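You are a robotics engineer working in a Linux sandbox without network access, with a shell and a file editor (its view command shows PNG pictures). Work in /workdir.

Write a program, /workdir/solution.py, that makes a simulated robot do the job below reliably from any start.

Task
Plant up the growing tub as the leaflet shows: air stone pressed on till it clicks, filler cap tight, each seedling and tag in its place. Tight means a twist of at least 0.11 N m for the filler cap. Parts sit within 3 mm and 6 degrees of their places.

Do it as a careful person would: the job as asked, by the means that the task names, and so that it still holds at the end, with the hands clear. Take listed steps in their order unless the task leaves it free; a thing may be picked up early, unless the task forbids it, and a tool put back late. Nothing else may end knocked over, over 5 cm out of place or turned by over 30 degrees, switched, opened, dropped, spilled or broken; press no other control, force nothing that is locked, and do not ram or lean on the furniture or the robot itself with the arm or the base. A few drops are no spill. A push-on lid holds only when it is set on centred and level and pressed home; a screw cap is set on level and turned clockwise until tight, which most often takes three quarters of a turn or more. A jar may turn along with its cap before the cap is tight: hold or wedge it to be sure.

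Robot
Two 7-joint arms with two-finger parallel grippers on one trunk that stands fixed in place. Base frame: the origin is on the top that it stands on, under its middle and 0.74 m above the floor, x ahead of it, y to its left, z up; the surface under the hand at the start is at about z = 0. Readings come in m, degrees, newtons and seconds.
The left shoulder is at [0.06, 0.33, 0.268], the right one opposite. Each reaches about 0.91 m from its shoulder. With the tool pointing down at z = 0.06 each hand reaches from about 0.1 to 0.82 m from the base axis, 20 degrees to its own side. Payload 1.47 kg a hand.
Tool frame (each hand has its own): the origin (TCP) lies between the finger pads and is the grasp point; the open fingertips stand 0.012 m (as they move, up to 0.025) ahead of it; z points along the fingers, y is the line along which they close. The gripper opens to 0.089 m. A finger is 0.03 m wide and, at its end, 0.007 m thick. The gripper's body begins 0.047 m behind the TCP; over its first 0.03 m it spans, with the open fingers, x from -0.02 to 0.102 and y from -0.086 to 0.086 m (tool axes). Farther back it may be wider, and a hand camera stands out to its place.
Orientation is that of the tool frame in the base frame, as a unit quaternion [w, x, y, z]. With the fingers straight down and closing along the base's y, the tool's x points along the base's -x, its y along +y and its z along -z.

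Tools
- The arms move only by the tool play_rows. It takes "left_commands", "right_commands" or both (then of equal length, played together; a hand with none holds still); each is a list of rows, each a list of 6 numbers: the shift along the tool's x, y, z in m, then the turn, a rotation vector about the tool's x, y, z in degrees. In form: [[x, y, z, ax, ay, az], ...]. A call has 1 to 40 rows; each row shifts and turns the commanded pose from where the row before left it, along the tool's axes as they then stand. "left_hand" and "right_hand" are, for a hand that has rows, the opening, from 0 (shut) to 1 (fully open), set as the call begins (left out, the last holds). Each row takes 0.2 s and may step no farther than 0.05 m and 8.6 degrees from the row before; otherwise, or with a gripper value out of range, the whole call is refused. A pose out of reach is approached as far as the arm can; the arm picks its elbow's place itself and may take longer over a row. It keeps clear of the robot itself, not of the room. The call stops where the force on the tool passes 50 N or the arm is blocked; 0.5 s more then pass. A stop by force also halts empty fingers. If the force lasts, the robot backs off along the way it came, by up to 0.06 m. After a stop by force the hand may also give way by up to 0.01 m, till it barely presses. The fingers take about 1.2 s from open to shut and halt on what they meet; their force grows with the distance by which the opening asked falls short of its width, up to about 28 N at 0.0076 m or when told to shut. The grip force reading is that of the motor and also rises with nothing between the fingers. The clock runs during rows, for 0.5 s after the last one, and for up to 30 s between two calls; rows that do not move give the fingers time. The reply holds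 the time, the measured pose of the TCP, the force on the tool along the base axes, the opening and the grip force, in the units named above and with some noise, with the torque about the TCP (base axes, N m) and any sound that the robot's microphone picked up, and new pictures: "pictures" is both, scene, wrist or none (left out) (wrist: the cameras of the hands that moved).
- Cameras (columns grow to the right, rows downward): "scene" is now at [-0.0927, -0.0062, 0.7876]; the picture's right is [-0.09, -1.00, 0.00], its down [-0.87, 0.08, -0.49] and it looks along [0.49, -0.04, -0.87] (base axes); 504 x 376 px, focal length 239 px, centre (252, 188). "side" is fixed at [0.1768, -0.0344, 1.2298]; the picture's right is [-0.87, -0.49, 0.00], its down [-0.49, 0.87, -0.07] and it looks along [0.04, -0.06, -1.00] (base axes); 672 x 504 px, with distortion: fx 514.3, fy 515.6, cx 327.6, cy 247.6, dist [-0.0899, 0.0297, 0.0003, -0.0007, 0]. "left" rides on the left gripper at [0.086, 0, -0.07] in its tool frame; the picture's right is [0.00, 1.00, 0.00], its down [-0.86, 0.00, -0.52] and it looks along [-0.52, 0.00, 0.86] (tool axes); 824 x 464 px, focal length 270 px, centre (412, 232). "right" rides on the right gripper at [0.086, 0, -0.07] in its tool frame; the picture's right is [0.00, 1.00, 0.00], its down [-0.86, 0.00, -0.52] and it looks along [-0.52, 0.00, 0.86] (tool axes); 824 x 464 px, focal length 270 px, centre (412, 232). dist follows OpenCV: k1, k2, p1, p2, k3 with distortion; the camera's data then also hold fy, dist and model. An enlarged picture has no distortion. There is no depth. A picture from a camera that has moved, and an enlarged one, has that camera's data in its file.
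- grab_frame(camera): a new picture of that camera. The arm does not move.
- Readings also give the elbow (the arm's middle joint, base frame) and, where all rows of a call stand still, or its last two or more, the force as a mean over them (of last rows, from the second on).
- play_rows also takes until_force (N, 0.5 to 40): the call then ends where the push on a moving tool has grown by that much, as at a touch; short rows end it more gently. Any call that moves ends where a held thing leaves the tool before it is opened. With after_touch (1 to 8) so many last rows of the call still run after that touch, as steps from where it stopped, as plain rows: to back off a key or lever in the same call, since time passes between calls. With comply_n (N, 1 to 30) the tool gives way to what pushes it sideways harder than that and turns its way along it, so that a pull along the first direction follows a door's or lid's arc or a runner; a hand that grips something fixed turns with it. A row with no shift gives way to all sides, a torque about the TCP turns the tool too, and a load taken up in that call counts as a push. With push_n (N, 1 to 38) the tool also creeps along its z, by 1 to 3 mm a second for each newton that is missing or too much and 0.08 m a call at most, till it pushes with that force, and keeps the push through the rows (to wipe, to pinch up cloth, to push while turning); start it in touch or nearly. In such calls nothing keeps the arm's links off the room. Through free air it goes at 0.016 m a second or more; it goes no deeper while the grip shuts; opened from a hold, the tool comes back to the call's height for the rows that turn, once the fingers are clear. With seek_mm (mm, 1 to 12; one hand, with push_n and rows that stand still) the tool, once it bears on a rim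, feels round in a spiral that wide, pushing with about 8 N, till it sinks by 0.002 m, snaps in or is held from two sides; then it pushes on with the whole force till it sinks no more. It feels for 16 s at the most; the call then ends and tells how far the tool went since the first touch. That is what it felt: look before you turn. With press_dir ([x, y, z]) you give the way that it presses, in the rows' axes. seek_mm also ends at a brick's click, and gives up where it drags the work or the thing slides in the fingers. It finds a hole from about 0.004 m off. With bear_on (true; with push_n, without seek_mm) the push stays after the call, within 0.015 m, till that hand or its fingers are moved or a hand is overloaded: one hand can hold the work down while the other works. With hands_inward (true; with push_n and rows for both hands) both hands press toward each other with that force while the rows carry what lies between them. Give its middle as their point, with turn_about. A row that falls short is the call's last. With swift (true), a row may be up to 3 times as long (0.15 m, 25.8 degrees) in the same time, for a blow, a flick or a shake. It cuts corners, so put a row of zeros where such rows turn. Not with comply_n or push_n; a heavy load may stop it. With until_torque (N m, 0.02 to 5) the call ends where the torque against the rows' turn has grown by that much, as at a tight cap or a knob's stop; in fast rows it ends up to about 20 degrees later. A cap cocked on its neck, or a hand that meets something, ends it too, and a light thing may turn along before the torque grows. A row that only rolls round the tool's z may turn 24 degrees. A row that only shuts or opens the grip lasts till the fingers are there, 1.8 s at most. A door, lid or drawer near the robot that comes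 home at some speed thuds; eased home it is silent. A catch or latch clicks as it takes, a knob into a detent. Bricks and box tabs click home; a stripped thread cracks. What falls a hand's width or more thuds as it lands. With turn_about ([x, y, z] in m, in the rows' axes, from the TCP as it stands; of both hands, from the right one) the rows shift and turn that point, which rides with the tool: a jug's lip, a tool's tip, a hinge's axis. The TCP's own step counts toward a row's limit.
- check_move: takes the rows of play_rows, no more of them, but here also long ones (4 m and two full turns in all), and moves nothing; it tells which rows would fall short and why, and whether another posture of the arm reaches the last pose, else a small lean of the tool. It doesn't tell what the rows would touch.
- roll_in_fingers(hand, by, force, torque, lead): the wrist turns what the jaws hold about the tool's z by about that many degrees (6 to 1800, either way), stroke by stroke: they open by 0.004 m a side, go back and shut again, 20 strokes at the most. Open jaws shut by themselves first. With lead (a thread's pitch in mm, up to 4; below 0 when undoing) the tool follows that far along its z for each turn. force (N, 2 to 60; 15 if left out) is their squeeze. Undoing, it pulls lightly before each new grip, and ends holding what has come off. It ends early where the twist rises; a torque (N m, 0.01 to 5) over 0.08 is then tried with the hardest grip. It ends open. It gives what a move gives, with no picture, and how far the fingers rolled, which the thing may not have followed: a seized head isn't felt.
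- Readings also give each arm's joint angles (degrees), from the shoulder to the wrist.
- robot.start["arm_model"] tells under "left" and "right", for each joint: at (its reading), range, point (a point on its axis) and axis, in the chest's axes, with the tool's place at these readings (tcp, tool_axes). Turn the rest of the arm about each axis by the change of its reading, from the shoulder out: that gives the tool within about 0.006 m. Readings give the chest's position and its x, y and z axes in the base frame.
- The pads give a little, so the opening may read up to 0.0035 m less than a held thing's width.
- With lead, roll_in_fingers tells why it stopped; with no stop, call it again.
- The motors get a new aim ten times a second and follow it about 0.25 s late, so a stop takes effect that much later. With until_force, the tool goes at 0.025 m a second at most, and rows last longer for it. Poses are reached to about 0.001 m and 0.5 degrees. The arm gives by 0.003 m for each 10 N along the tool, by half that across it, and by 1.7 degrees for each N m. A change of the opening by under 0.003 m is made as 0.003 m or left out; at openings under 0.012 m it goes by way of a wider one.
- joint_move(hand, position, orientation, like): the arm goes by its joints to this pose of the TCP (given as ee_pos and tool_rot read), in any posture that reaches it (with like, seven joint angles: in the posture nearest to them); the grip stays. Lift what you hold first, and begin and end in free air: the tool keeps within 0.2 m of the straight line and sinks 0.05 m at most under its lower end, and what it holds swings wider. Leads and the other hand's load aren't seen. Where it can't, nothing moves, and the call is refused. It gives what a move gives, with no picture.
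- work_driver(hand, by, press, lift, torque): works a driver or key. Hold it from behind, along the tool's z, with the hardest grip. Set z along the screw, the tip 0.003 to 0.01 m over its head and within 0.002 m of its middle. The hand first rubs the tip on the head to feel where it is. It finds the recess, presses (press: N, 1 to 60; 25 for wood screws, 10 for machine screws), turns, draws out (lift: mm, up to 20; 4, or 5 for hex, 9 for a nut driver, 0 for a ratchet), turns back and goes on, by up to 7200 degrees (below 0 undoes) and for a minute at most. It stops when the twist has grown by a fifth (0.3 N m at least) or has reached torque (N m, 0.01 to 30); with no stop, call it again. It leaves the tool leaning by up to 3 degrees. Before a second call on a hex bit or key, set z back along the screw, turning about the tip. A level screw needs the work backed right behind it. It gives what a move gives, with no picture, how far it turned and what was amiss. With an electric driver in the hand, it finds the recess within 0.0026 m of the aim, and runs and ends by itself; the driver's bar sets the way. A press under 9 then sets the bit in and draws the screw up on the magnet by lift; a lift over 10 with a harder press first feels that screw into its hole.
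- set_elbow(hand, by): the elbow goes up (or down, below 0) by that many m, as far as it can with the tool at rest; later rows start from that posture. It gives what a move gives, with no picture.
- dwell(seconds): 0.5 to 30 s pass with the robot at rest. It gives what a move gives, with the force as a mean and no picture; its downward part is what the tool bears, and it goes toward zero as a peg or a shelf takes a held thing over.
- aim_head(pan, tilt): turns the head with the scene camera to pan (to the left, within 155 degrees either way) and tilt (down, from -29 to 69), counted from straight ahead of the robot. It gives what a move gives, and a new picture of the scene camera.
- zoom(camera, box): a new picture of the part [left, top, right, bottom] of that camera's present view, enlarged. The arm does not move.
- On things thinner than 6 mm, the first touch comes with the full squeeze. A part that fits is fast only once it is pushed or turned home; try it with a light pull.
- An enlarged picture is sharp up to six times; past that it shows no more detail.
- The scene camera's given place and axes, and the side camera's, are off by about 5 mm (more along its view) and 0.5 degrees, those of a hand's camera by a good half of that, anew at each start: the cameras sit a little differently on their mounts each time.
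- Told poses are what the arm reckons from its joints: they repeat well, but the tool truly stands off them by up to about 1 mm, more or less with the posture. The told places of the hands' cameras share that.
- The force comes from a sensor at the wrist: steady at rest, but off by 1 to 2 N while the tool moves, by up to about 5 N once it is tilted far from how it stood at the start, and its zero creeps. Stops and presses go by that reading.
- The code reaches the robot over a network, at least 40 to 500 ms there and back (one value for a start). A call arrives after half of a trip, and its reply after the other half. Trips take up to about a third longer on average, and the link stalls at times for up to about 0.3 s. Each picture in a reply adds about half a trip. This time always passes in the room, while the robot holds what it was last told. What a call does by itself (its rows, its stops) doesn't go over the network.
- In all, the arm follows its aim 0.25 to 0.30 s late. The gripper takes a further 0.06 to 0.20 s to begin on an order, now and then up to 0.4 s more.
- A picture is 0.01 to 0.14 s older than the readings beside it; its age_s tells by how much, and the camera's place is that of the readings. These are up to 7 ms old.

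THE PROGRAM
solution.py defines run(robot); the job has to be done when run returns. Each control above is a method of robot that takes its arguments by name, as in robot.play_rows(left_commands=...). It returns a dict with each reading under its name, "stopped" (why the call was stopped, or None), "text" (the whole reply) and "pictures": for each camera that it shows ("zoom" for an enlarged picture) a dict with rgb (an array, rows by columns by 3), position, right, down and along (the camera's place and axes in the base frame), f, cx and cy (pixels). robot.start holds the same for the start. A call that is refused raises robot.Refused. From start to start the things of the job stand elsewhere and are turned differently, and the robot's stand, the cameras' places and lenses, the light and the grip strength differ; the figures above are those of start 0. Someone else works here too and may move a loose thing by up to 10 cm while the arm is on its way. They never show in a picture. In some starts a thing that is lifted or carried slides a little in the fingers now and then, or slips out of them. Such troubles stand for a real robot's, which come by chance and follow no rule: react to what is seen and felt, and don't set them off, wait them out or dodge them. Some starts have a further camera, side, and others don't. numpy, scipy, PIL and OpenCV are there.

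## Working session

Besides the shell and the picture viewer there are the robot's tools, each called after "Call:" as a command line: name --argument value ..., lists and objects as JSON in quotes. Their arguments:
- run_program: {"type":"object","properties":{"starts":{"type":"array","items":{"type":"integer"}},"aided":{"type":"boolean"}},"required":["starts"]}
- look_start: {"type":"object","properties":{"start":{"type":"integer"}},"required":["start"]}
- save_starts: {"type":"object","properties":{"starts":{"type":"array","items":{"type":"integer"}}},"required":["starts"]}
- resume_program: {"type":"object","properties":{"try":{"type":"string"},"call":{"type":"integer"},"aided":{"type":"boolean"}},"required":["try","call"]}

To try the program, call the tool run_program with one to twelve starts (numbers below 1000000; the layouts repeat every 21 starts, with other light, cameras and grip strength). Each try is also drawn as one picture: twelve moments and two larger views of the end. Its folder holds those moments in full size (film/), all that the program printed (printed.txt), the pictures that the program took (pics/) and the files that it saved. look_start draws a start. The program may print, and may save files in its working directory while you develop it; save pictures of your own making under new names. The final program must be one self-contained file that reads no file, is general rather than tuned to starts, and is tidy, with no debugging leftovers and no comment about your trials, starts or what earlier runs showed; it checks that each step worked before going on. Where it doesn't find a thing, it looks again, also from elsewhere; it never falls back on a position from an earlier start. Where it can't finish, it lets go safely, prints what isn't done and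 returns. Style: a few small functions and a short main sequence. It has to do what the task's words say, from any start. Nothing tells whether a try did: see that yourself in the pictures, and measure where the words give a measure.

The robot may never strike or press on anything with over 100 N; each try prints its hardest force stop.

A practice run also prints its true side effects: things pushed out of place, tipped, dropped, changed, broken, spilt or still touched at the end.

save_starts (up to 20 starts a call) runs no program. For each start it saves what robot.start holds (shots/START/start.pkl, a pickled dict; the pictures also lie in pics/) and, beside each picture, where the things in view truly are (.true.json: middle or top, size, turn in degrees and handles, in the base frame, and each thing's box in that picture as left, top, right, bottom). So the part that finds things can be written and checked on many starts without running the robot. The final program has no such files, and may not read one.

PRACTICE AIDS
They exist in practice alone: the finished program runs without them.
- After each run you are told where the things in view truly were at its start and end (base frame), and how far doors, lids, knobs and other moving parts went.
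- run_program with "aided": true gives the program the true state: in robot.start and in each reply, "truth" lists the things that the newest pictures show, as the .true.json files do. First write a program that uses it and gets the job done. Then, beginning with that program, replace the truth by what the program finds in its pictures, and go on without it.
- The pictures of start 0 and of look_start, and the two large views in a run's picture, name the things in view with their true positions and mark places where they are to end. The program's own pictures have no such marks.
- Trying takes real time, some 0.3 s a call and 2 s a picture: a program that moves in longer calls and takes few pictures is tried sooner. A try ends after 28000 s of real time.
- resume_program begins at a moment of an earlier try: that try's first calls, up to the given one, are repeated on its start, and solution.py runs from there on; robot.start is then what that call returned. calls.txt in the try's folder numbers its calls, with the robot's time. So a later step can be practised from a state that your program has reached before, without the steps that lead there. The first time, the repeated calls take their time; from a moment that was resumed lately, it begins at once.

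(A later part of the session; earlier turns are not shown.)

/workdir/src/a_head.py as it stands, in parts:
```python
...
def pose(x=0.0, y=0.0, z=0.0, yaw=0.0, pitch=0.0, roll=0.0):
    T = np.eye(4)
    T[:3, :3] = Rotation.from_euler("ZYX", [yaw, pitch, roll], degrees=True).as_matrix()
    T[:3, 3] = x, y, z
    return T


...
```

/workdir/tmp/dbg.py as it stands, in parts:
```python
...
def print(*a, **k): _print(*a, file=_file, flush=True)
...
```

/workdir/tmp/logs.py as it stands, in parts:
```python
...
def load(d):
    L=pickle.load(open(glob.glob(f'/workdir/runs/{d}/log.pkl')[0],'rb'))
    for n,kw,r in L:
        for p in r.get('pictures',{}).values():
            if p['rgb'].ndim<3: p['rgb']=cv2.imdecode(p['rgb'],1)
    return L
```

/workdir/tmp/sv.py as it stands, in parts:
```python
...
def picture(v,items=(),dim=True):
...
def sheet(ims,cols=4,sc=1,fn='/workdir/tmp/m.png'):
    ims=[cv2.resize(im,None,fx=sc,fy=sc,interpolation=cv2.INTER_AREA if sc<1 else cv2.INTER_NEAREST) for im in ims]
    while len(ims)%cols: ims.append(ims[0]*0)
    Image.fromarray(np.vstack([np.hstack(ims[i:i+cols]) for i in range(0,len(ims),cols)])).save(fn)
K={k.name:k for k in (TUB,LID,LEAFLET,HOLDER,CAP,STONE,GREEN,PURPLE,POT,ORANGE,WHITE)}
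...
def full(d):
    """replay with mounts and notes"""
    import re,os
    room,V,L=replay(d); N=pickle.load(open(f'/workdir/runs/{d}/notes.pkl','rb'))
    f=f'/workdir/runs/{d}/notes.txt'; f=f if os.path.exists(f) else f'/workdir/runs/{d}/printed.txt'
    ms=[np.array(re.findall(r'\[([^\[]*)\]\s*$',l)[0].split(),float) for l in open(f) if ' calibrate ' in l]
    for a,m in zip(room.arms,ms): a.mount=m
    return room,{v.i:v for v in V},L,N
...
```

```bash
cd /workdir && for s in 0 2 4 11 13; do echo == $s; cut -c1-170 runs/018_start$s/notes.txt | grep -v "play_rows the force on the tool changed\|locate air\|locate filler\|calibrate\|  File\|~~\|^    [a-z]"| head -70; done
```

```text
== 0
[67] tube tub d=[0. 0. 0.] 0.0/0.0 ERR=[-0.5 -0.6 -0.5] tilt 0 yaw -0.0 -0.02 0.52
[67] CARRY air stone left 0.0 13.53
     [79] t=158.8 joint_move the held thing left the tool; the commanded p ['heard: thud']
SETBACK the left arm was stopped on its way
Traceback (most recent call last):
<run_path>.Setback: the left arm was stopped on its way

During handling of the above exception, another exception occurred:

Traceback (most recent call last):
<run_path>.Setback: a air stone is not in sight

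== 2
[67] tube tub d=[0. 0. 0.] 0.0/0.0 ERR=[-0.4  0.1 -0.5] tilt 0 yaw -0.3 -0.05 0.46
[67] CARRY air stone right 0.0 14.03
[80] locate tub d=[-0.1 -0.2  0. ] 0.0/0.0 ERR=[-0.4 -0.1 -0.5] tilt 0 yaw -0.2 0.9
[80] in hand air stone d=[0.3 1.7 1.2] 0.0/2.4 ERR=[-1.1 -0.6  0.9] tilt 0 0.83
[83] locate tub d=[-0.3  0.   0. ] -0.1/0.0 ERR=[-0.7 -0.1 -0.5] tilt 0 yaw -0.3 0.88
[83] in hand air stone d=[1.  1.6 1.6] 0.0/2.0 ERR=[-0.9 -0.7  2. ] tilt 0 0.81
[85] short air stone d=[-0.4 -1.3  1.4] -0.3/0.1 1.36
     [86] t=192.3 play_rows None ['heard: snap']
[90] locate tub d=[1.3 0.5 0. ] 0.1/0.0 ERR=[ 0.6 -0.6 -0.5] tilt 0 yaw -0.2 0.65
[90] check air stone d=[1.4 1.  0. ] 0.0/0.0 ERR=[ 1.7  1.4 -0. ] tilt 0 0.82
[90] CARRY lid left 0.0 13.98
[93] locate tub d=[-0.2  0.2  0. ] 0.0/0.0 ERR=[ 0.4 -0.4 -0.5] tilt 0 yaw -0.2 0.68
[95] locate lid d=[ 0.8 -1.2  0. ] -0.0/0.0 ERR=[ 0.6 -0.6  0. ] tilt 0 yaw 0.6 1.0
[98] locate lid d=[-0.3  0.1  0. ] -0.0/0.0 ERR=[ 0.3 -0.5  0. ] tilt 0 yaw 0.6 0.85
[105] in hand lid d=[-0.6  1.5  2. ] -0.2/0.3 ERR=[-0.2  0.   2. ] tilt 0 yaw 0.4 0.9
[108] in hand lid d=[-0.5  0.4  1.9] -0.1/0.2 ERR=[-0.5 -0.1  2.2] tilt 0 yaw 0.4 0.82
[110] short lid d=[ 0.6 -0.1  0.4] 0.4/0.2 0.43
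[114] check lid d=[ 0.7 -0.4  0. ] 0.4/0.0 ERR=[ 0.9  0.1 -0. ] tilt 0 yaw 0.1 0.82
[114] CARRY filler cap left -36.0 9.89
[126] in hand filler cap d=[2.9 0.5 1.3] 0.0/0.5 ERR=[1.4 0.2 2.3] tilt 0 0.98
[129] in hand filler cap d=[2.2 0.3 1.7] 0.0/0.4 ERR=[-0.3  0.4  1.7] tilt 0 0.95
[131] short filler cap d=[-0.   0.   0.5] -0.1/0.2 0.47
[135] check filler cap d=[2.3 1.2 0. ] -0.0/0.0 ERR=[0.3 0.2 0. ] tilt 0 1.0
[135] CARRY filler cap left 0.0 12.89
[147] locate lid d=[-0.2 -0.2  0. ] -0.1/0.0 ERR=[ 0.6 -0.1 -0. ] tilt 0 yaw 0.1 0.85
[147] in hand filler cap d=[ 0.2 -0.5  1.9] 0.0/1.3 ERR=[-0.8  0.8  1.2] tilt 0 0.97
[150] locate lid d=[-0.2  0.1  0. ] 0.0/0.0 ERR=[ 0.4 -0.  -0. ] tilt 0 yaw 0.1 0.74
[150] in hand filler cap d=[0.1 0.2 1.2] 0.0/0.4 ERR=[-0.2  0.5  0.7] tilt 0 0.96
[152] short filler cap d=[ 0.6 -0.2 13.3] -0.0/0.1 13.28
[156] in hand filler cap d=[-0.6 -0.   1.3] 0.0/1.1 ERR=[-1.4  0.5  0.9] tilt 2 0.95
[159] in hand filler cap d=[-1.   0.1  1.1] 0.0/1.7 ERR=[-1.5  0.4  0.6] tilt 2 0.91
[161] short filler cap d=[ 1.3 -0.  -0. ] -0.1/0.4 -0.02
SETBACK the filler cap does not go down into its place
[185] CARRY filler cap left -0.0 12.96
[197] locate lid d=[0.1 1.2 0. ] 0.1/0.0 ERR=[ 0.8  0.4 -0. ] tilt 0 yaw -0.0 0.75
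[197] in hand filler cap d=[1.1 0.8 0.8] 0.0/0.1 ERR=[-0.5  0.6  0.8] tilt 0 0.89
[200] locate lid d=[-0.1 -0.2  0. ] 0.1/0.0 ERR=[ 0.7  0.2 -0. ] tilt 0 yaw 0.1 0.65
[200] in hand filler cap d=[ 0.8 -0.   1.5] 0.0/0.4 ERR=[-0.9  0.7  0.8] tilt 0 0.94
[202] short filler cap d=[ 0.4 -0.1 13.7] 0.4/0.2 13.68
[206] in hand filler cap d=[-0.1 -0.1  1. ] 0.0/0.7 ERR=[-1.3 -0.2  0.4] tilt 2 0.93
[209] in hand filler cap d=[-0.7  0.1  0.6] 0.0/1.2 ERR=[-1.2  0.7  0.2] tilt 1 0.88
[211] short filler cap d=[ 0.1 -0.4 -0.4] 0.1/0.3 -0.42
SETBACK the filler cap does not go down into its place
[235] CARRY filler cap left -0.0 12.97
[247] locate lid d=[0.  0.9 0. ] 0.2/0.0 ERR=[ 0.7  0.2 -0. ] tilt 0 yaw 0.1 0.76
[247] in hand filler cap d=[0.2 0.8 0.7] 0.0/0.7 ERR=[-0.6  0.6  0.7] tilt 0 0.95
[250] locate lid d=[-0.  0.  0.] 0.1/0.0 ERR=[ 0.7  0.3 -0. ] tilt 0 yaw 0.1 0.65
[250] in hand filler cap d=[0.1 0.2 0.5] 0.0/0.8 ERR=[-0.8  0.5  0.2] tilt 0 0.93
[252] short filler cap d=[-0.1 -0.4 14.2] -0.2/0.3 14.18
[256] in hand filler cap d=[ 0.5 -0.1  1.2] 0.0/0.7 ERR=[-0.5  0.   1. ] tilt 1 0.96
[259] in hand filler cap d=[-0.   0.1  1. ] 0.0/0.5 ERR=[-1.8  0.1  0.7] tilt 1 0.93
[261] short filler cap d=[ 0.5  0.1 -0.3] -0.1/0.3 -0.32
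SETBACK the filler cap does not go down into its place
Traceback (most recent call last):
<run_path>.Setback: the filler cap is not in its place

== 4
[65] tube tub d=[0. 0. 0.] 0.0/0.0 ERR=[ 0.3  0.5 -0.5] tilt 0 yaw -0.7 -0.02 0.63
[65] CARRY air stone left 0.0 9.13
[78] locate tub d=[1.3 0.5 0. ] 5.8/0.0 ERR=[-26.4 -75.3  -0.5] tilt 0 yaw 4.1 0.27
[80] in hand air stone d=[ 0.8 -0.8  1.3] 0.0/1.8 ERR=[-1.7 -0.3  1.6] tilt 0 0.91
[83] in hand air stone d=[ 1.  -0.9  2. ] 0.0/1.7 ERR=[-0.7  0.1  2.5] tilt 0 0.84
[85] short air stone d=[0.1 0.2 0.2] -0.0/0.2 0.16
SETBACK the tub is not where it was
[107] CARRY air stone right 24.0 7.37
[119] in hand air stone d=[0.3 0.9 0. ] 0.0/1.2 ERR=[-1.2 -0.4  1.5] tilt 0 0.92
[122] in hand air stone d=[ 0.3  0.8 -0.4] 0.0/1.7 ERR=[-1.2 -0.5  1.2] tilt 0 0.89
[124] short air stone d=[1.4 0.  1.3] -0.0/0.4 1.31
[128] check air stone d=[2.  0.5 0. ] -0.0/0.0 ERR=[-0.  -1.5  0. ] tilt 0 1.0
[128] CARRY air stone left 0.0 14.35
[141] locate tub d=[-0.1 -1.6  0. ] -0.5/0.0 ERR=[ 0.5 -0.1 -0.5] tilt 0 yaw 0.1 0.87
[141] in hand air stone d=[ 0.5 -0.8  1.3] -0.0/2.1 ERR=[-1.   0.1  1.7] tilt 0 0.91
[144] locate tub d=[-0.8  0.3  0. ] 0.0/0.0 ERR=[-0.3  0.1 -0.5] tilt 0 yaw 0.2 0.78
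[144] in hand air stone d=[ 0.6 -0.6  2.2] -0.0/0.5 ERR=[-0.7 -0.3  1.9] tilt 0 0.92
[146] short air stone d=[0.1 0.3 1.3] 0.3/0.1 1.26
     [147] t=296.6 play_rows None ['heard: snap']
[151] locate tub d=[ 1.1 -0.6  0. ] -0.0/0.0 ERR=[ 0.8 -0.5 -0.5] tilt 0 yaw 0.1 0.56
[151] check air stone d=[-1.   0.4  0. ] 0.0/0.0 ERR=[-0.2 -0.3  0. ] tilt 0 1.0
[151] CARRY lid left 0.0 14.1
[153] locate tub d=[-0.4 -0.3  0. ] -0.0/0.0 ERR=[ 0.4 -0.8 -0.5] tilt 0 yaw 0.1 0.61
[155] locate lid d=[-1.  -0.2  0. ] -0.2/0.0 ERR=[ 0.5  0.3 -0. ] tilt 0 yaw -0.1 1.0
[158] locate lid d=[-0.1 -0.4  0. ] -0.0/0.0 ERR=[ 0.4 -0.1 -0. ] tilt 0 yaw -0.2 0.84
[165] in hand lid d=[-0.3 -0.6  3.1] 0.4/0.4 ERR=[-0.8 -0.   2.5] tilt 0 yaw -0.4 0.99
[168] in hand lid d=[-0.7 -0.6  3. ] 0.5/0.5 ERR=[-1.4  0.   2.8] tilt 0 yaw 0.3 0.91
[170] short lid d=[ 0.3 -0.1  3.2] -0.2/0.3 3.23
[174] in hand lid d=[ 0.6 -0.8  2.9] -0.0/1.7 ERR=[ 0.1 -0.7  2.4] tilt 1 yaw 0.1 0.94
[177] in hand lid d=[ 0.9 -0.4  3.5] 0.1/1.5 ERR=[-0.5 -1.   2.2] tilt 1 yaw 0.0 0.88
[179] short lid d=[ 1.4 -0.  -0.4] -0.1/0.2 -0.37
SETBACK the lid does not go down into its place
[201] CARRY lid left 0.0 14.11
[203] locate tub d=[ 0.8 -2.9  0. ] -0.5/0.0 ERR=[ 0.6 -1.  -0.5] tilt 0 yaw 0.1 0.56
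[205] locate lid d=[-1.  -0.2  0. ] -0.2/0.0 ERR=[-0.2 -0.5 -0. ] tilt 0 yaw -0.7 1.0
[208] locate lid d=[ 0.1 -0.3  0. ] -0.0/0.0 ERR=[-0.1 -0.8 -0. ] tilt 0 yaw -0.7 0.84
[215] in hand lid d=[-0.3 -0.   3.1] 0.7/0.7 ERR=[-1.   0.2  2.2] tilt 1 yaw 0.1 0.98
[218] in hand lid d=[-0.6  0.   3.2] 0.7/1.0 ERR=[-0.9  0.   2.7] tilt 0 yaw -0.2 0.9
[220] short lid d=[ 0.4 -0.1  3. ] -0.3/0.5 3.03
[224] in hand lid d=[ 0.7 -0.6  3.7] 0.5/1.4 ERR=[ 0.2 -1.   3. ] tilt 1 yaw -0.1 0.98
[227] in hand lid d=[ 0.6 -0.3  3.7] 0.3/1.7 ERR=[ 0.5 -1.5  2.4] tilt 1 yaw -0.2 0.96
[229] short lid d=[-0.2 -0.3 -1. ] 0.0/0.1 -0.97
SETBACK the lid does not go down into its place
[251] CARRY lid left 0.0 14.1
[253] locate tub d=[ 0.5 -2.4  0. ] -0.4/0.0 ERR=[-0.5 -0.8 -0.5] tilt 0 yaw 0.2 0.6
[255] locate lid d=[-0.9 -0.7  0. ] -0.2/0.0 ERR=[ 0.1 -0.9 -0. ] tilt 0 yaw 0.1 1.0
[258] locate lid d=[ 0.  -0.1  0. ] -0.0/0.0 ERR=[ 0.2 -1.  -0. ] tilt 0 yaw 0.1 0.83
[265] in hand lid d=[-0.8 -0.4  2.2] 0.5/0.3 ERR=[-1.3 -0.6  2.6] tilt 0 yaw -0.1 1.0
[268] in hand lid d=[-0.9  0.1  2.5] 0.5/0.7 ERR=[-1.1  0.3  2.8] tilt 0 yaw -0.4 0.89
[270] short lid d=[-0.3  0.2  3.7] 0.0/0.5 3.73
[274] in hand lid d=[-0.1 -1.   2.7] 0.4/1.2 ERR=[-0.2 -0.8  2.8] tilt 1 yaw -0.5 0.95
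[277] in hand lid d=[ 0.4 -0.6  3.4] 0.3/1.5 ERR=[-0.1 -0.6  2.9] tilt 1 yaw -0.6 0.92
[279] short lid d=[-0.3 -0.3 -0.4] 0.0/0.2 -0.37
SETBACK the lid does not go down into its place
[301] CARRY lid left 0.0 14.1
[303] locate tub d=[ 1.1 -2.8  0. ] -0.2/0.0 ERR=[ 0.6 -1.  -0.5] tilt 0 yaw 0.2 0.61
[305] locate lid d=[-0.7 -0.3  0. ] -0.1/0.0 ERR=[ 0.1 -0.1 -0. ] tilt 0 yaw -0.2 1.0
[308] locate lid d=[-0.  -0.2  0. ] -0.0/0.0 ERR=[ 0.1 -0.4 -0. ] tilt 0 yaw -0.2 0.83
[315] in hand lid d=[-0.5  0.1  2.5] 0.8/0.1 ERR=[-1.4 -0.4  2.7] tilt 0 yaw 0.3 0.99
[318] in hand lid d=[-1.1 -0.1  2.4] 0.9/0.4 ERR=[-1.5 -0.5  2.9] tilt 0 yaw 0.1 0.89
[320] short lid d=[-0.4 -0.2  4. ] -0.3/0.7 4.03
[324] in hand lid d=[ 0.4 -0.6  2.6] 0.5/1.7 ERR=[-0.2 -1.6  2.1] tilt 1 yaw 0.1 0.99
[327] in hand lid d=[ 0.2 -0.4  2.9] 0.5/1.1 ERR=[-0.  -1.2  3. ] tilt 1 yaw 0.2 0.96
[329] short lid d=[ 1.   0.6 -0.3] -0.1/0.3 -0.27
SETBACK the lid does not go down into its place
Traceback (most recent call last):
<run_path>.Setback: the lid is not in its place

== 11
[67] tube tub d=[0. 0. 0.] 0.0/0.0 ERR=[ 0.7 -0.6 -0.5] tilt 0 yaw 0.0 -0.02 0.59
[67] CARRY air stone left 0.0 14.06
[81] locate tub d=[-0.3  1.1  0. ] 0.8/0.0 ERR=[ 0.4  0.6 -0.5] tilt 0 yaw 0.8 0.9
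[81] in hand air stone d=[ 0.6 -0.6 -0.1] -0.0/3.7 ERR=[ 0.2  0.5 -1.5] tilt 0 0.96
[84] locate tub d=[-0.2 -0.6  0. ] -0.5/0.0 ERR=[ 0.2 -0.1 -0.5] tilt 0 yaw 0.3 0.88
[84] in hand air stone d=[ 0.3 -1.   0.4] -0.0/3.1 ERR=[-0.4  0.2 -0.3] tilt 0 0.92
[86] short air stone d=[0.2 0.1 5. ] -0.1/0.1 4.96
     [87] t=196.3 play_rows None ['heard: snap']
[91] locate tub d=[0.2 3.9 0. ] 0.6/0.0 ERR=[-0.6  4.9 -0.5] tilt 0 yaw 1.0 0.52
[91] check air stone d=[-0.2 -4.8  0. ] -0.0/0.0 ERR=[-0.8 -0.3 -0. ] tilt 0 0.59
[91] CARRY lid left -0.0 13.87
[93] locate tub d=[-0.2  1.6  0. ] -1.9/0.0 ERR=[-0.8  6.3 -0.5] tilt 0 yaw -0.9 0.56
[95] locate lid d=[-0.2 -0.2  0. ] -0.0/0.0 ERR=[ 0.8 -0.1 -0. ] tilt 0 yaw -0.0 1.0
[98] locate lid d=[0.2 0.2 0. ] 0.1/0.0 ERR=[ 1.1  0.1 -0. ] tilt 0 yaw 0.0 0.95
[105] in hand lid d=[0.6 0.4 1.4] 0.0/0.2 ERR=[-0.1 -0.4  0.5] tilt 0 yaw -0.0 0.93
[108] in hand lid d=[0.3 0.4 1.5] -0.1/0.3 ERR=[ 0.3 -0.2  0.7] tilt 0 yaw -0.0 0.86
[110] short lid d=[0.3 0.4 7.1] 0.3/0.1 7.13
[114] in hand lid d=[-1.  -0.2  1.2] -0.1/2.1 ERR=[ 1.1 -0.4  1.1] tilt 2 yaw 0.1 0.99
[117] in hand lid d=[-0.5  0.  -1.8] -3.5/2.1 ERR=[1.2 0.4 1.3] tilt 2 yaw -0.4 1.0
[119] short lid d=[ 1.2 -1.1  2.7] 0.0/0.3 2.73
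SETBACK the lid does not go down into its place
[143] CARRY lid left -0.0 13.9
[145] locate tub d=[ 0.9 13.3  0. ] -0.5/0.0 ERR=[-0.3  9.9 -0.5] tilt 0 yaw -0.8 0.54
[147] locate lid d=[-0.5 -0.7  0. ] -0.0/0.0 ERR=[ 0.3 -0.4  0. ] tilt 0 yaw 0.4 1.0
[150] locate lid d=[0.2 0.2 0. ] 0.1/0.0 ERR=[ 0.5 -0.1 -0. ] tilt 0 yaw 0.5 0.96
[157] in hand lid d=[-0.1  0.7  0.2] 0.0/0.4 ERR=[-0.1 -0.4  0.7] tilt 0 yaw -0.1 0.93
[160] in hand lid d=[0.2 1.  0.9] -0.0/0.2 ERR=[-0.  -0.8  0.8] tilt 0 yaw -0.0 0.85
[162] short lid d=[0.1 0.9 5. ] 0.4/0.2 5.03
[166] in hand lid d=[-0.7 -0.3  0.9] -0.2/2.0 ERR=[ 0.9 -0.2  0.5] tilt 2 yaw 0.3 1.0
[169] in hand lid d=[-1.1  0.1  1.1] -0.0/2.4 ERR=[ 0.8 -0.1  0.4] tilt 2 yaw 0.4 1.0
[171] short lid d=[ 0.4  0.  -0.4] -0.1/0.2 -0.37
SETBACK the lid does not go down into its place
[195] CARRY lid left -0.0 13.91
[197] locate tub d=[-1.3 12.5  0. ] -0.8/0.0 ERR=[ 0.1  8.6 -0.5] tilt 0 yaw -1.0 0.47
[199] locate lid d=[-0.6 -0.6  0. ] -0.1/0.0 ERR=[ 0.7 -0.5 -0. ] tilt 0 yaw 0.2 1.0
[202] locate lid d=[0.2 0.1 0. ] 0.1/0.0 ERR=[ 0.9 -0.4 -0. ] tilt 0 yaw 0.3 0.97
[209] in hand lid d=[ 0.   0.1 -0.1] 0.1/0.4 ERR=[ 0.1 -0.1  0.2] tilt 0 yaw -0.0 0.91
[212] in hand lid d=[0.5 0.4 0.2] -0.0/0.2 ERR=[ 0.9 -0.3  1. ] tilt 0 yaw -0.0 0.88
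[214] short lid d=[ 0.5 -0.1  9. ] -0.0/0.3 9.03
[218] in hand lid d=[-0.7  0.2 -2.2] -1.8/1.8 ERR=[0.8 0.1 1.1] tilt 2 yaw 0.3 0.98
[221] in hand lid d=[-0.8  0.6 -1.9] -2.0/1.9 ERR=[0.8 0.5 0.6] tilt 2 yaw -0.2 1.0
[223] short lid d=[ 0.8 -0.7  2.8] -0.2/0.3 2.83
SETBACK the lid does not go down into its place
[247] CARRY lid left -0.0 13.93
[249] locate tub d=[ 0.7 11.8  0. ] -0.7/0.0 ERR=[-0.2  8.3 -0.5] tilt 0 yaw -1.0 0.63
[251] locate lid d=[-0.4 -0.6  0. ] -0.0/0.0 ERR=[ 0.9 -0.4 -0. ] tilt 0 yaw 0.1 1.0
[254] locate lid d=[-0.   0.1  0. ] 0.1/0.0 ERR=[ 0.9 -0.3 -0. ] tilt 0 yaw 0.2 0.95
[261] in hand lid d=[-0.1 -0.7  1. ] 0.0/0.2 ERR=[-0.5 -0.9  0.9] tilt 1 yaw -0.3 0.95
[264] in hand lid d=[-0.  -0.2  0.9] 0.1/0.3 ERR=[ 0.5 -0.3  0.3] tilt 0 yaw 0.0 0.79
[266] short lid d=[ 0.6 -0.   7.1] 0.4/0.2 7.13
[270] in hand lid d=[-0.2 -0.3  0.8] 0.3/1.9 ERR=[1.  0.1 0.9] tilt 2 yaw 0.4 0.99
[273] in hand lid d=[0.1 0.3 1.8] 0.1/2.2 ERR=[1.5 0.3 1.1] tilt 2 yaw 0.3 0.99
[275] short lid d=[ 0.7  0.4 -0.7] 0.0/0.4 -0.67
SETBACK the lid does not go down into its place
Traceback (most recent call last):
<run_path>.Setback: the lid is not in its place

== 13
[67] tube tub d=[0. 0. 0.] -0.0/0.0 ERR=[ 0.3 -0.1 -0.5] tilt 0 yaw -0.3 -0.0 0.57
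[67] CARRY air stone right 0.0 11.97
SETBACK the air stone is not in the fingers
[98] CARRY air stone left -36.0 9.63
[110] in hand air stone d=[3.4 2.1 3.2] 0.2/8.3 ERR=[3.2 1.4 2.2] tilt 0 0.82
[113] in hand air stone d=[3.1 1.2 1. ] 0.0/3.6 ERR=[ 0.4 -1.1  1.1] tilt 0 0.96
[115] short air stone d=[ 0.3 -0.   0.2] 0.0/0.1 0.19
[119] check air stone d=[2.6 2.5 0. ] -0.0/0.0 ERR=[0.6 0.5 0. ] tilt 0 1.0
[119] CARRY air stone right 0.0 14.17
[132] locate tub d=[-0.2 -0.9  0. ] -0.7/0.0 ERR=[-0.  -1.  -0.5] tilt 0 yaw -0.8 0.81
[132] in hand air stone d=[0.3 1.2 2.2] -0.0/0.6 ERR=[-0.5  0.   2.1] tilt 1 0.9
[135] locate tub d=[-0.2 -0.   0. ] 0.1/0.0 ERR=[-0.2 -1.  -0.5] tilt 0 yaw -0.7 0.85
[135] in hand air stone d=[0.2 1.2 1.8] -0.0/2.2 ERR=[-0.3 -0.1  2. ] tilt 0 0.85
[137] short air stone d=[-0.1  0.2  1.3] 0.0/0.2 1.26
     [138] t=266.6 play_rows None ['heard: snap']
[142] locate tub d=[ 0.6 -9.3  0. ] 0.0/0.0 ERR=[  0.4 -10.3  -0.5] tilt 0 yaw -0.7 0.63
[142] check air stone d=[-0.3  9.1  0. ] -0.0/0.0 ERR=[ 0.1 -1.1  0. ] tilt 0 0.65
[142] CARRY lid left 0.0 14.18
[145] locate tub d=[-0.9  9.7  0. ] 0.9/0.0 ERR=[-0.5 -0.5 -0.5] tilt 0 yaw 0.3 0.67
[147] locate lid d=[-1.4  0.4  0. ] -0.0/0.0 ERR=[-0.2  1.1  0. ] tilt 0 yaw -0.1 0.97
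[150] locate lid d=[ 0.5 -0.8  0. ] -0.0/0.0 ERR=[0.3 0.3 0. ] tilt 0 yaw -0.1 0.72
[157] in hand lid d=[-1.1 -0.6  2.9] 0.3/0.2 ERR=[-1.  -1.3  3.2] tilt 0 yaw -0.2 0.86
[160] in hand lid d=[-1.8 -0.6  2.9] 0.3/0.6 ERR=[-1.2 -0.9  2.8] tilt 0 yaw 0.4 0.85
[162] short lid d=[0.1 0.1 0.1] 0.3/0.1 0.13
[166] check lid d=[ 0.3 -1.   0. ] -0.4/0.0 ERR=[-0.2 -0.5  0. ] tilt 0 yaw -0.1 0.72
[166] CARRY filler cap left 0.0 12.94
[178] locate lid d=[-0.2  0.2  0. ] 0.1/0.0 ERR=[-0.4 -0.3  0. ] tilt 0 yaw 0.0 0.69
[178] in hand filler cap d=[-1.3 -0.9  0.5] -0.0/0.6 ERR=[-1.3 -0.1  0.8] tilt 0 0.95
[181] locate lid d=[-0.5 -0.3  0. ] 0.0/0.0 ERR=[-0.9 -0.7  0. ] tilt 0 yaw 0.0 0.58
[181] in hand filler cap d=[-1.2 -1.1  0.6] -0.0/1.2 ERR=[-1.8 -0.5  0.9] tilt 0 0.96
[183] short filler cap d=[-0.1 -0.2 15.2] -0.1/0.1 15.18
[187] in hand filler cap d=[ 1.2 -0.   1. ] -0.0/0.2 ERR=[ 1.2 -0.3  1.2] tilt 0 0.9
[190] in hand filler cap d=[ 1.  -1.1  1. ] -0.0/2.5 ERR=[ 0.7 -1.2  1.9] tilt 1 0.92
[192] short filler cap d=[-0.1 -0.4  0.2] -0.1/0.5 0.18
SETBACK the filler cap does not go down into its place
[216] CARRY filler cap left 0.0 12.95
[228] locate lid d=[-0.9 -0.9  0. ] 0.1/0.0 ERR=[-0.3 -0.4  0. ] tilt 0 yaw -0.1 0.65
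[228] in hand filler cap d=[-0.9 -0.7  0.8] -0.0/1.4 ERR=[-1.9  0.3  0.2] tilt 0 0.9
[231] locate lid d=[-0.6 -0.3  0. ] 0.0/0.0 ERR=[-0.8 -0.6  0. ] tilt 0 yaw -0.1 0.59
[231] in hand filler cap d=[-1.1 -0.8  0.8] -0.0/1.6 ERR=[-1.3 -0.4  0.7] tilt 0 0.93
[233] short filler cap d=[ 0.1 -0.7 14.3] 0.1/0.4 14.28
[237] in hand filler cap d=[ 1.2 -0.8  1.6] -0.0/1.0 ERR=[ 0.6 -1.1  1. ] tilt 2 0.98
[240] in hand filler cap d=[ 1.5 -0.2  2.2] -0.0/0.3 ERR=[ 0.2 -0.8  2.1] tilt 2 0.97
[242] short filler cap d=[ 0.2 -0.1  0.1] 0.3/0.4 0.08
SETBACK the filler cap does not go down into its place
[266] CARRY filler cap left 0.0 12.95
[278] locate lid d=[-0.5 -1.   0. ] -0.1/0.0 ERR=[ 0.  -0.8  0. ] tilt 0 yaw -0.4 0.64
[278] in hand filler cap d=[-1.1 -1.3  1.3] -0.0/1.1 ERR=[-1.3 -0.   0.3] tilt 0 0.88
[281] locate lid d=[-0.5  0.1  0. ] 0.1/0.0 ERR=[-0.5 -0.6  0. ] tilt 0 yaw -0.2 0.59
[281] in hand filler cap d=[-1.1 -0.4  0.7] -0.0/1.1 ERR=[-1.3 -0.4  0.8] tilt 0 0.98
[283] short filler cap d=[ 0.2  0.1 13.9] -0.0/0.1 13.88
[287] in hand filler cap d=[ 1.1 -0.8  1.6] -0.0/2.2 ERR=[ 0.5 -0.7  1.9] tilt 3 0.94
[290] in hand filler cap d=[ 0.9 -0.8  1.8] -0.0/0.2 ERR=[ 0.3 -1.4  1.6] tilt 2 0.98
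[292] short filler cap d=[-0.  -0.8  0.2] 0.0/0.5 0.18
SETBACK the filler cap does not go down into its place
[316] CARRY filler cap left 0.0 12.95
[328] locate lid d=[-0.7 -0.6  0. ] 0.1/0.0 ERR=[ 0.1 -0.7  0. ] tilt 0 yaw -0.1 0.67
[328] in hand filler cap d=[-1.  -1.2  0.8] -0.0/0.6 ERR=[-1.9 -0.   0.5] tilt 0 0.9
[331] locate lid d=[-0.5 -0.3  0. ] 0.1/0.0 ERR=[-0.4 -1.1  0. ] tilt 0 yaw -0.0 0.59
[331] in hand filler cap d=[-0.6 -1.   0.4] -0.0/1.4 ERR=[-1.  -0.2  0.6] tilt 0 0.92
[333] short filler cap d=[ 0.2  0.3 14.4] 0.0/0.1 14.38
[337] in hand filler cap d=[ 1.  -0.9  1.4] -0.0/2.9 ERR=[ 1.  -1.1  1.3] tilt 4 0.95
[340] in hand filler cap d=[ 1.2 -0.3  2. ] -0.0/0.9 ERR=[ 1.1 -0.7  1.8] tilt 4 0.98
[342] short filler cap d=[-0.2 -0.6  0.8] 0.0/0.0 0.78
SETBACK the filler cap does not go down into its place
Traceback (most recent call last):
<run_path>.Setback: the filler cap is not in its place
```

```bash
cd /workdir && cat tmp/logs.py; cat > tmp/v2.py <<'E'
from sv import *
room,V,L,N=full('018_start6')
ims=[]
for i in (525,532,535,513):
    it=[(K[n].outlines,T) for j,w,n,P,T in N if j==i]
    ims.append(picture(V[i],it))
room,V,L,N=full('018_start11')
for i in (91,93):
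    it=[(K[n].outlines,T) for j,w,n,P,T in N if j==i]
    ims.append(picture(V[i],it))
sheet(ims,2)
E
cd tmp && python3 v2.py
```

```text
import pickle, cv2, numpy as np, glob
def load(d):
    L=pickle.load(open(glob.glob(f'/workdir/runs/{d}/log.pkl')[0],'rb'))
    for n,kw,r in L:
        for p in r.get('pictures',{}).values():
            if p['rgb'].ndim<3: p['rgb']=cv2.imdecode(p['rgb'],1)
    return L
```

View /workdir/tmp/m.png

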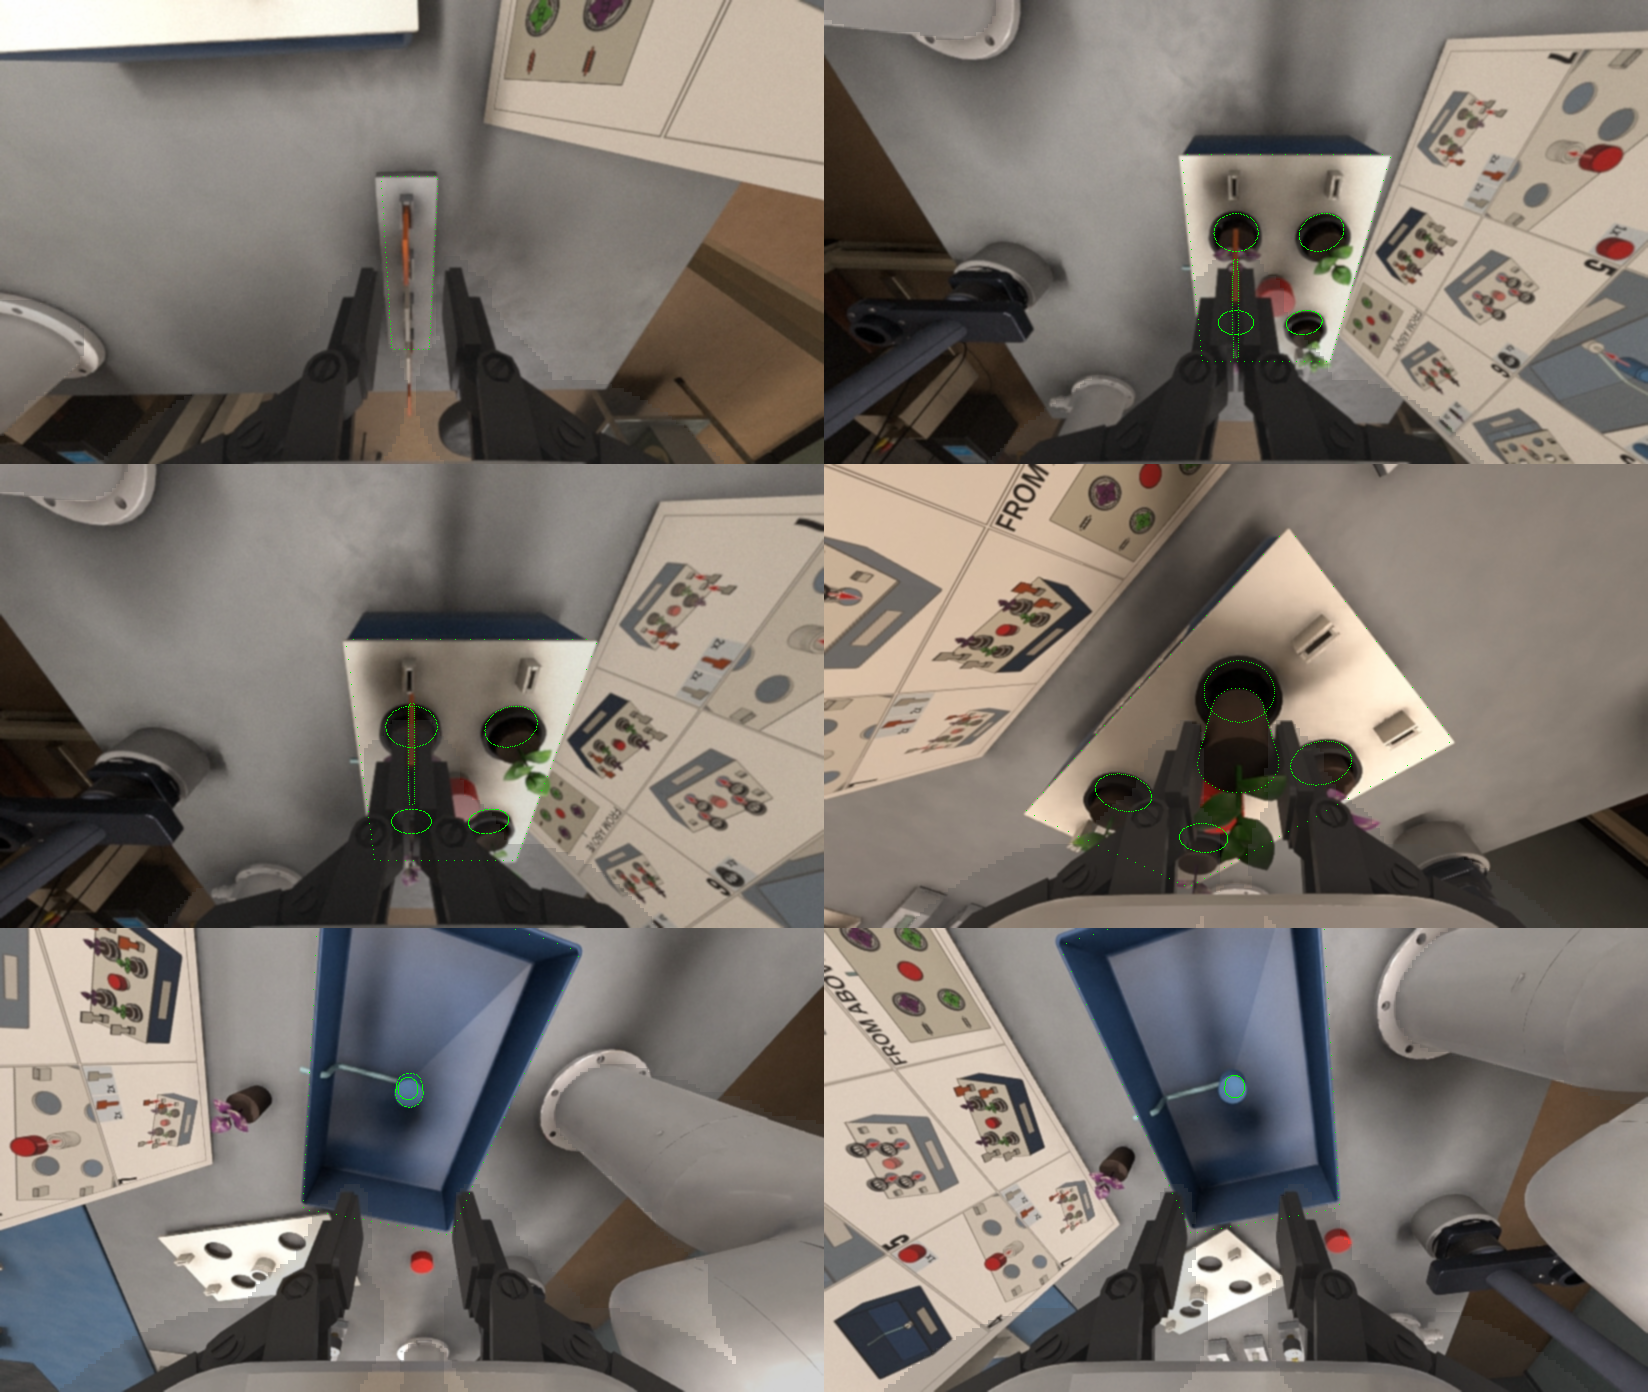

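```bash
cd /workdir/tmp && cat > b1.py <<'E'
from sv import *
np.set_printoptions(precision=2,suppress=True,linewidth=160)
def tool(r,s):
    T=pose(*r[s+'_ee_pos']); T[:3,:3]=Rotation.from_quat(np.roll(r[s+'_tool_rot'],-1)).as_matrix(); return T
L=load('018_start2')
for i in list(range(140,155))+list(range(100,112)):
    n,kw,r=L[i]; s='left'
    if n=='play_rows':
        p=next(L[j][2] for j in range(i-1,0,-1) if s+'_ee_pos' in L[j][2]); T=tool(p,s)
        for row in kw[s+'_commands']:
            D=pose(*row[:3]); D[:3,:3]=Rotation.from_rotvec(row[3:],True).as_matrix(); T=T@D
        M=tool(r,s); print(i,n,len(kw[s+'_commands']),r['t'],'move',(T-tool(p,s))[:3,3]*1e3,'err',(M-T)[:3,3]*1e3,Rotation.from_matrix(M[:3,:3]@T[:3,:3].T).as_rotvec(True),r[s+'_contact_force'],r[s+'_finger_gap'])
    else: print(i,n,r.get('t'),r.get(s+'_ee_pos'))
print(L[152][2]['text'][:900])
L=load('018_start0'); print([t for t in L[-1][2]['truth']+L[-5][2].get('truth',[])+L[-3][2].get('truth',[])+L[-7][2].get('truth',[]) if 'stone' in t['name']][:1])
L=load('018_start13')
for i in range(67,84):
    n,kw,r=L[i]; print(i,n,r.get('t'),r.get('right_ee_pos'),r.get('right_finger_gap'),[(t['centre'],t['tilt']) for t in r.get('truth',[]) if 'stone' in t['name']])
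E
python3 b1.py; sed -n 1,12p ../runs/018_start13/notes.txt | cut -c1-200
```

```text
140 grab_frame None None
141 play_rows 2 317.3 move [-0.55  0.05  0.  ] err [ 0.55 -0.05  0.2 ] [0.24 0.08 0.07] [0.1, 0.0, 0.1] 0.0659
142 play_rows 5 319.8 move [ -0.55   0.05 -33.48] err [-0.25  0.05 -0.82] [-0.34  0.04  0.07] [0.0, 0.0, -0.1] 0.0659
143 play_rows 1 322.2 move [0. 0. 0.] err [0.1 0.  0.1] [0. 0. 0.] [-0.1, -0.2, 0.2] 0.0386
144 play_rows 6 324.4 move [ 0.  0. 30.] err [-0.8  0.  -0.2] [0. 0. 0.] [0.0, -0.2, -0.1] 0.0386
145 play_rows 9 327.1 move [  0.    0.  191.8] err [-0.1  0.2  1.1] [0. 0. 0.] [0.1, -0.1, -0.1] 0.0386
146 joint_move 329.6 [0.3321, 0.0742, 0.2504]
147 grab_frame None None
148 play_rows 2 332.6 move [-0.46 -1.3   0.  ] err [-0.64 -1.    0.2 ] [0.26 0.   0.01] [0.1, -0.2, 0.0] 0.0386
149 play_rows 9 337.0 move [  0.64   1.   -79.48] err [ 0.06 -0.5  -0.52] [-0.1   0.05  0.01] [-0.2, -0.2, 0.1] 0.0386
150 grab_frame None None
151 play_rows 2 339.1 move [-0.3   0.56  0.  ] err [ 0.3  -0.56  0.1 ] [-0.1   0.05 -0.03] [-0.2, 0.0, 0.0] 0.0386
152 play_rows 6 341.6 move [ -0.3    0.56 -45.58] err [ 0.6  -0.16 17.28] [-0.1   0.05 -0.03] [0.0, 0.0, 0.1] 0.0386
153 play_rows 6 343.8 move [ 0.  0. 30.] err [-0.6  0.4  0.3] [0. 0. 0.] [0.0, -0.2, -0.2] 0.0386
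154 play_rows 5 345.7 move [ 0.   0.  77.3] err [-0.2 -0.1  0.5] [0. 0. 0.] [0.1, 0.0, 0.1] 0.0386
100 play_rows 6 223.7 move [ -0.19   0.67 -40.73] err [0.39 0.23 0.73] [-0.08  0.14  0.35] [0.0, 0.0, 0.0] 0.0589
101 play_rows 1 225.4 move [0. 0. 0.] err [ 0.   0.  -0.1] [0. 0. 0.] [0.1, 0.1, 0.1] 0.0312
102 play_rows 7 227.8 move [ 0.  0. 30.] err [-0.1 -0.3 -0.5] [0. 0. 0.] [0.2, 0.1, -2.0] 0.0312
103 play_rows 9 230.5 move [  0.    0.  175.2] err [-0.4 -0.3 -0. ] [0. 0. 0.] [0.1, 0.0, -2.0] 0.0312
104 joint_move 232.8 [0.3313, 0.0726, 0.2496]
105 grab_frame None None
106 play_rows 2 234.9 move [-0.14  0.9   0.  ] err [0.54 0.4  0.6 ] [-0.05  0.36  0.36] [0.0, -0.1, -2.1] 0.0312
107 play_rows 10 239.6 move [ -0.54  -0.4  -88.53] err [-0.16  1.    0.33] [-0.02 -0.11 -0.2 ] [0.2, -0.1, -1.9] 0.0312
108 grab_frame None None
109 play_rows 2 241.5 move [ 0.16 -1.    0.  ] err [-0.36 -0.1   0.2 ] [-0.02 -0.11 -0.22] [0.1, 0.0, -2.0] 0.0312
110 play_rows 6 244.6 move [  0.36   0.1  -46.53] err [ 0.54 -0.2   4.43] [ 0.09 -0.13  0.36] [-0.2, 0.2, -1.7] 0.0312
111 play_rows 2 246.3 move [0. 0. 0.] err [ 0.  -0.2  0.1] [ 0.    0.   -0.11] [0.2, 0.0, 0.2] 0.0468
t: 341.6
left_ee_pos: [0.332, 0.0728, 0.1424]
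left_tool_rot: [0.001, 0.903, -0.43, 0.0]
left_contact_force: [0.0, 0.0, 0.1]
left_ft_torque: [0.01, 0.0, 0.0]
left_finger_gap: 0.0386
left_grip_force: 27.3
left_joint angles: [42.7, -11.3, 0.6, 144.2, 0.4, 46.9, -7.8]
left_elbow: [0.0549, 0.333, 0.5659]
right_ee_pos: [0.3892, -0.5204, 0.43]
right_tool_rot: [0.046, 0.951, -0.254, 0.167]
right_contact_force: [0.1, 0.0, -0.2]
right_ft_torque: [-0.02, 0.02, 0.01]
right_finger_gap: 0.0445
right_grip_force: 0.1
right_joint angles: [-29.7, -32.7, -0.2, 120.1, -0.3, 72.6, 0.2]
right_elbow: [-0.0389, -0.274, 0.5429]
left joints allow a turn about the tool's z of: [170.0, -190.0]
chest position: [0.0, 0.0, 0.268]
chest axes: [[1.0, 0.0, 0.0], [0.0, 1.0, 0.0], [0.0, 0.0, 1.0]]
stopped in row 4 (left hand): the force on the tool changed by as much as was asked; the commanded pose now lies on the row's l
[{'name': 'air stone', 'centre': [0.251, -0.048, 0.021], 'size': [0.029, 0.029, 0.03], 'yaw': 30.0, 'tilt': 180, 'foot_top_z': [0.006, 0.036]}]
67 play_rows 123.0 [0.299, -0.0106, 0.25] 0.0888 [([0.229, 0.219, 0.015], 0)]
68 joint_move 126.0 [0.2283, 0.2186, 0.2501] 0.0888 [([0.229, 0.219, 0.015], 0)]
69 grab_frame None None None [([0.229, 0.219, 0.015], 0)]
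70 play_rows 127.3 [0.2282, 0.2187, 0.2501] 0.056 [([0.229, 0.219, 0.015], 0)]
71 play_rows 135.2 [0.2281, 0.2186, 0.0751] 0.056 [([0.165, 0.277, 0.015], 0)]
72 grab_frame None None None [([0.165, 0.277, 0.015], 0)]
73 play_rows 136.6 [0.2288, 0.2194, 0.0751] 0.056 [([0.165, 0.277, 0.015], 0)]
74 play_rows 139.0 [0.2279, 0.2193, 0.0371] 0.056 [([0.165, 0.277, 0.015], 0)]
75 play_rows 140.7 [0.2278, 0.2193, 0.0369] 0.0 [([0.165, 0.277, 0.015], 0)]
76 play_rows 142.1 [0.2278, 0.2193, 0.0369] 0.016 [([0.165, 0.277, 0.015], 0)]
77 play_rows 144.0 [0.2282, 0.2191, 0.0677] 0.016 [([0.165, 0.277, 0.015], 0)]
78 play_rows 146.5 [0.2285, 0.2197, 0.2496] 0.016 [([0.165, 0.277, 0.015], 0)]
79 joint_move 149.4 [0.2506, -0.0014, 0.4303] 0.016 [([0.165, 0.277, 0.015], 0)]
80 grab_frame None None None [([0.165, 0.277, 0.015], 0)]
81 joint_move 151.8 [0.3709, -0.1115, 0.4303] 0.016 [([0.165, 0.277, 0.015], 0)]
82 grab_frame None None None [([0.165, 0.277, 0.015], 0)]
83 joint_move 153.4 [0.4343, -0.2637, 0.4301] 0.016 [([0.165, 0.277, 0.015], 0)]
[45] calibrate tub d=[0. 0. 0.] 0.0/0.0 ERR=[-16.5  -0.4  -0.5] tilt 0 yaw 0.2 0.85 [ 0.0026 -0.0005 -0.0039 -0.2073 -0.4212 -0.1916]
[67] calibrate tub d=[0. 0. 0.] -0.0/0.0 ERR=[-15.7  -0.   -0.5] tilt 0 yaw -0.3 0.86 [-0.0016  0.0028 -0.0009  0.4256  0.0365  0.3684]
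[67] tube tub d=[0. 0. 0.] -0.0/0.0 ERR=[ 0.3 -0.1 -0.5] tilt 0 yaw -0.3 -0.0 0.57
[67] CARRY air stone right 0.0 11.97
[69] locate air stone d=[0.1 0.9 0. ] 0.0/0.0 ERR=[-0.5  0.2  0. ] tilt 0 1.0
[72] locate air stone d=[-0. -0.  0.] 0.0/0.0 ERR=[ 63.5 -57.8   0. ] tilt 0 0.51
SETBACK the air stone is not in the fingers
[98] CARRY air stone left -36.0 9.63
[100] locate air stone d=[-0. -2.  0.] 0.0/0.0 ERR=[ 1.  -0.6  0. ] tilt 0 1.0
[103] locate air stone d=[-3.2  0.1  0. ] 0.0/0.0 ERR=[-2.2 -0.5  0. ] tilt 0 0.65
[110] in hand air stone d=[3.4 2.1 3.2] 0.2/8.3 ERR=[3.2 1.4 2.2] tilt 0 0.82
[113] in hand air stone d=[3.1 1.2 1. ] 0.0/3.6 ERR=[ 0.4 -1.1  1.1] tilt 0 0.96
```

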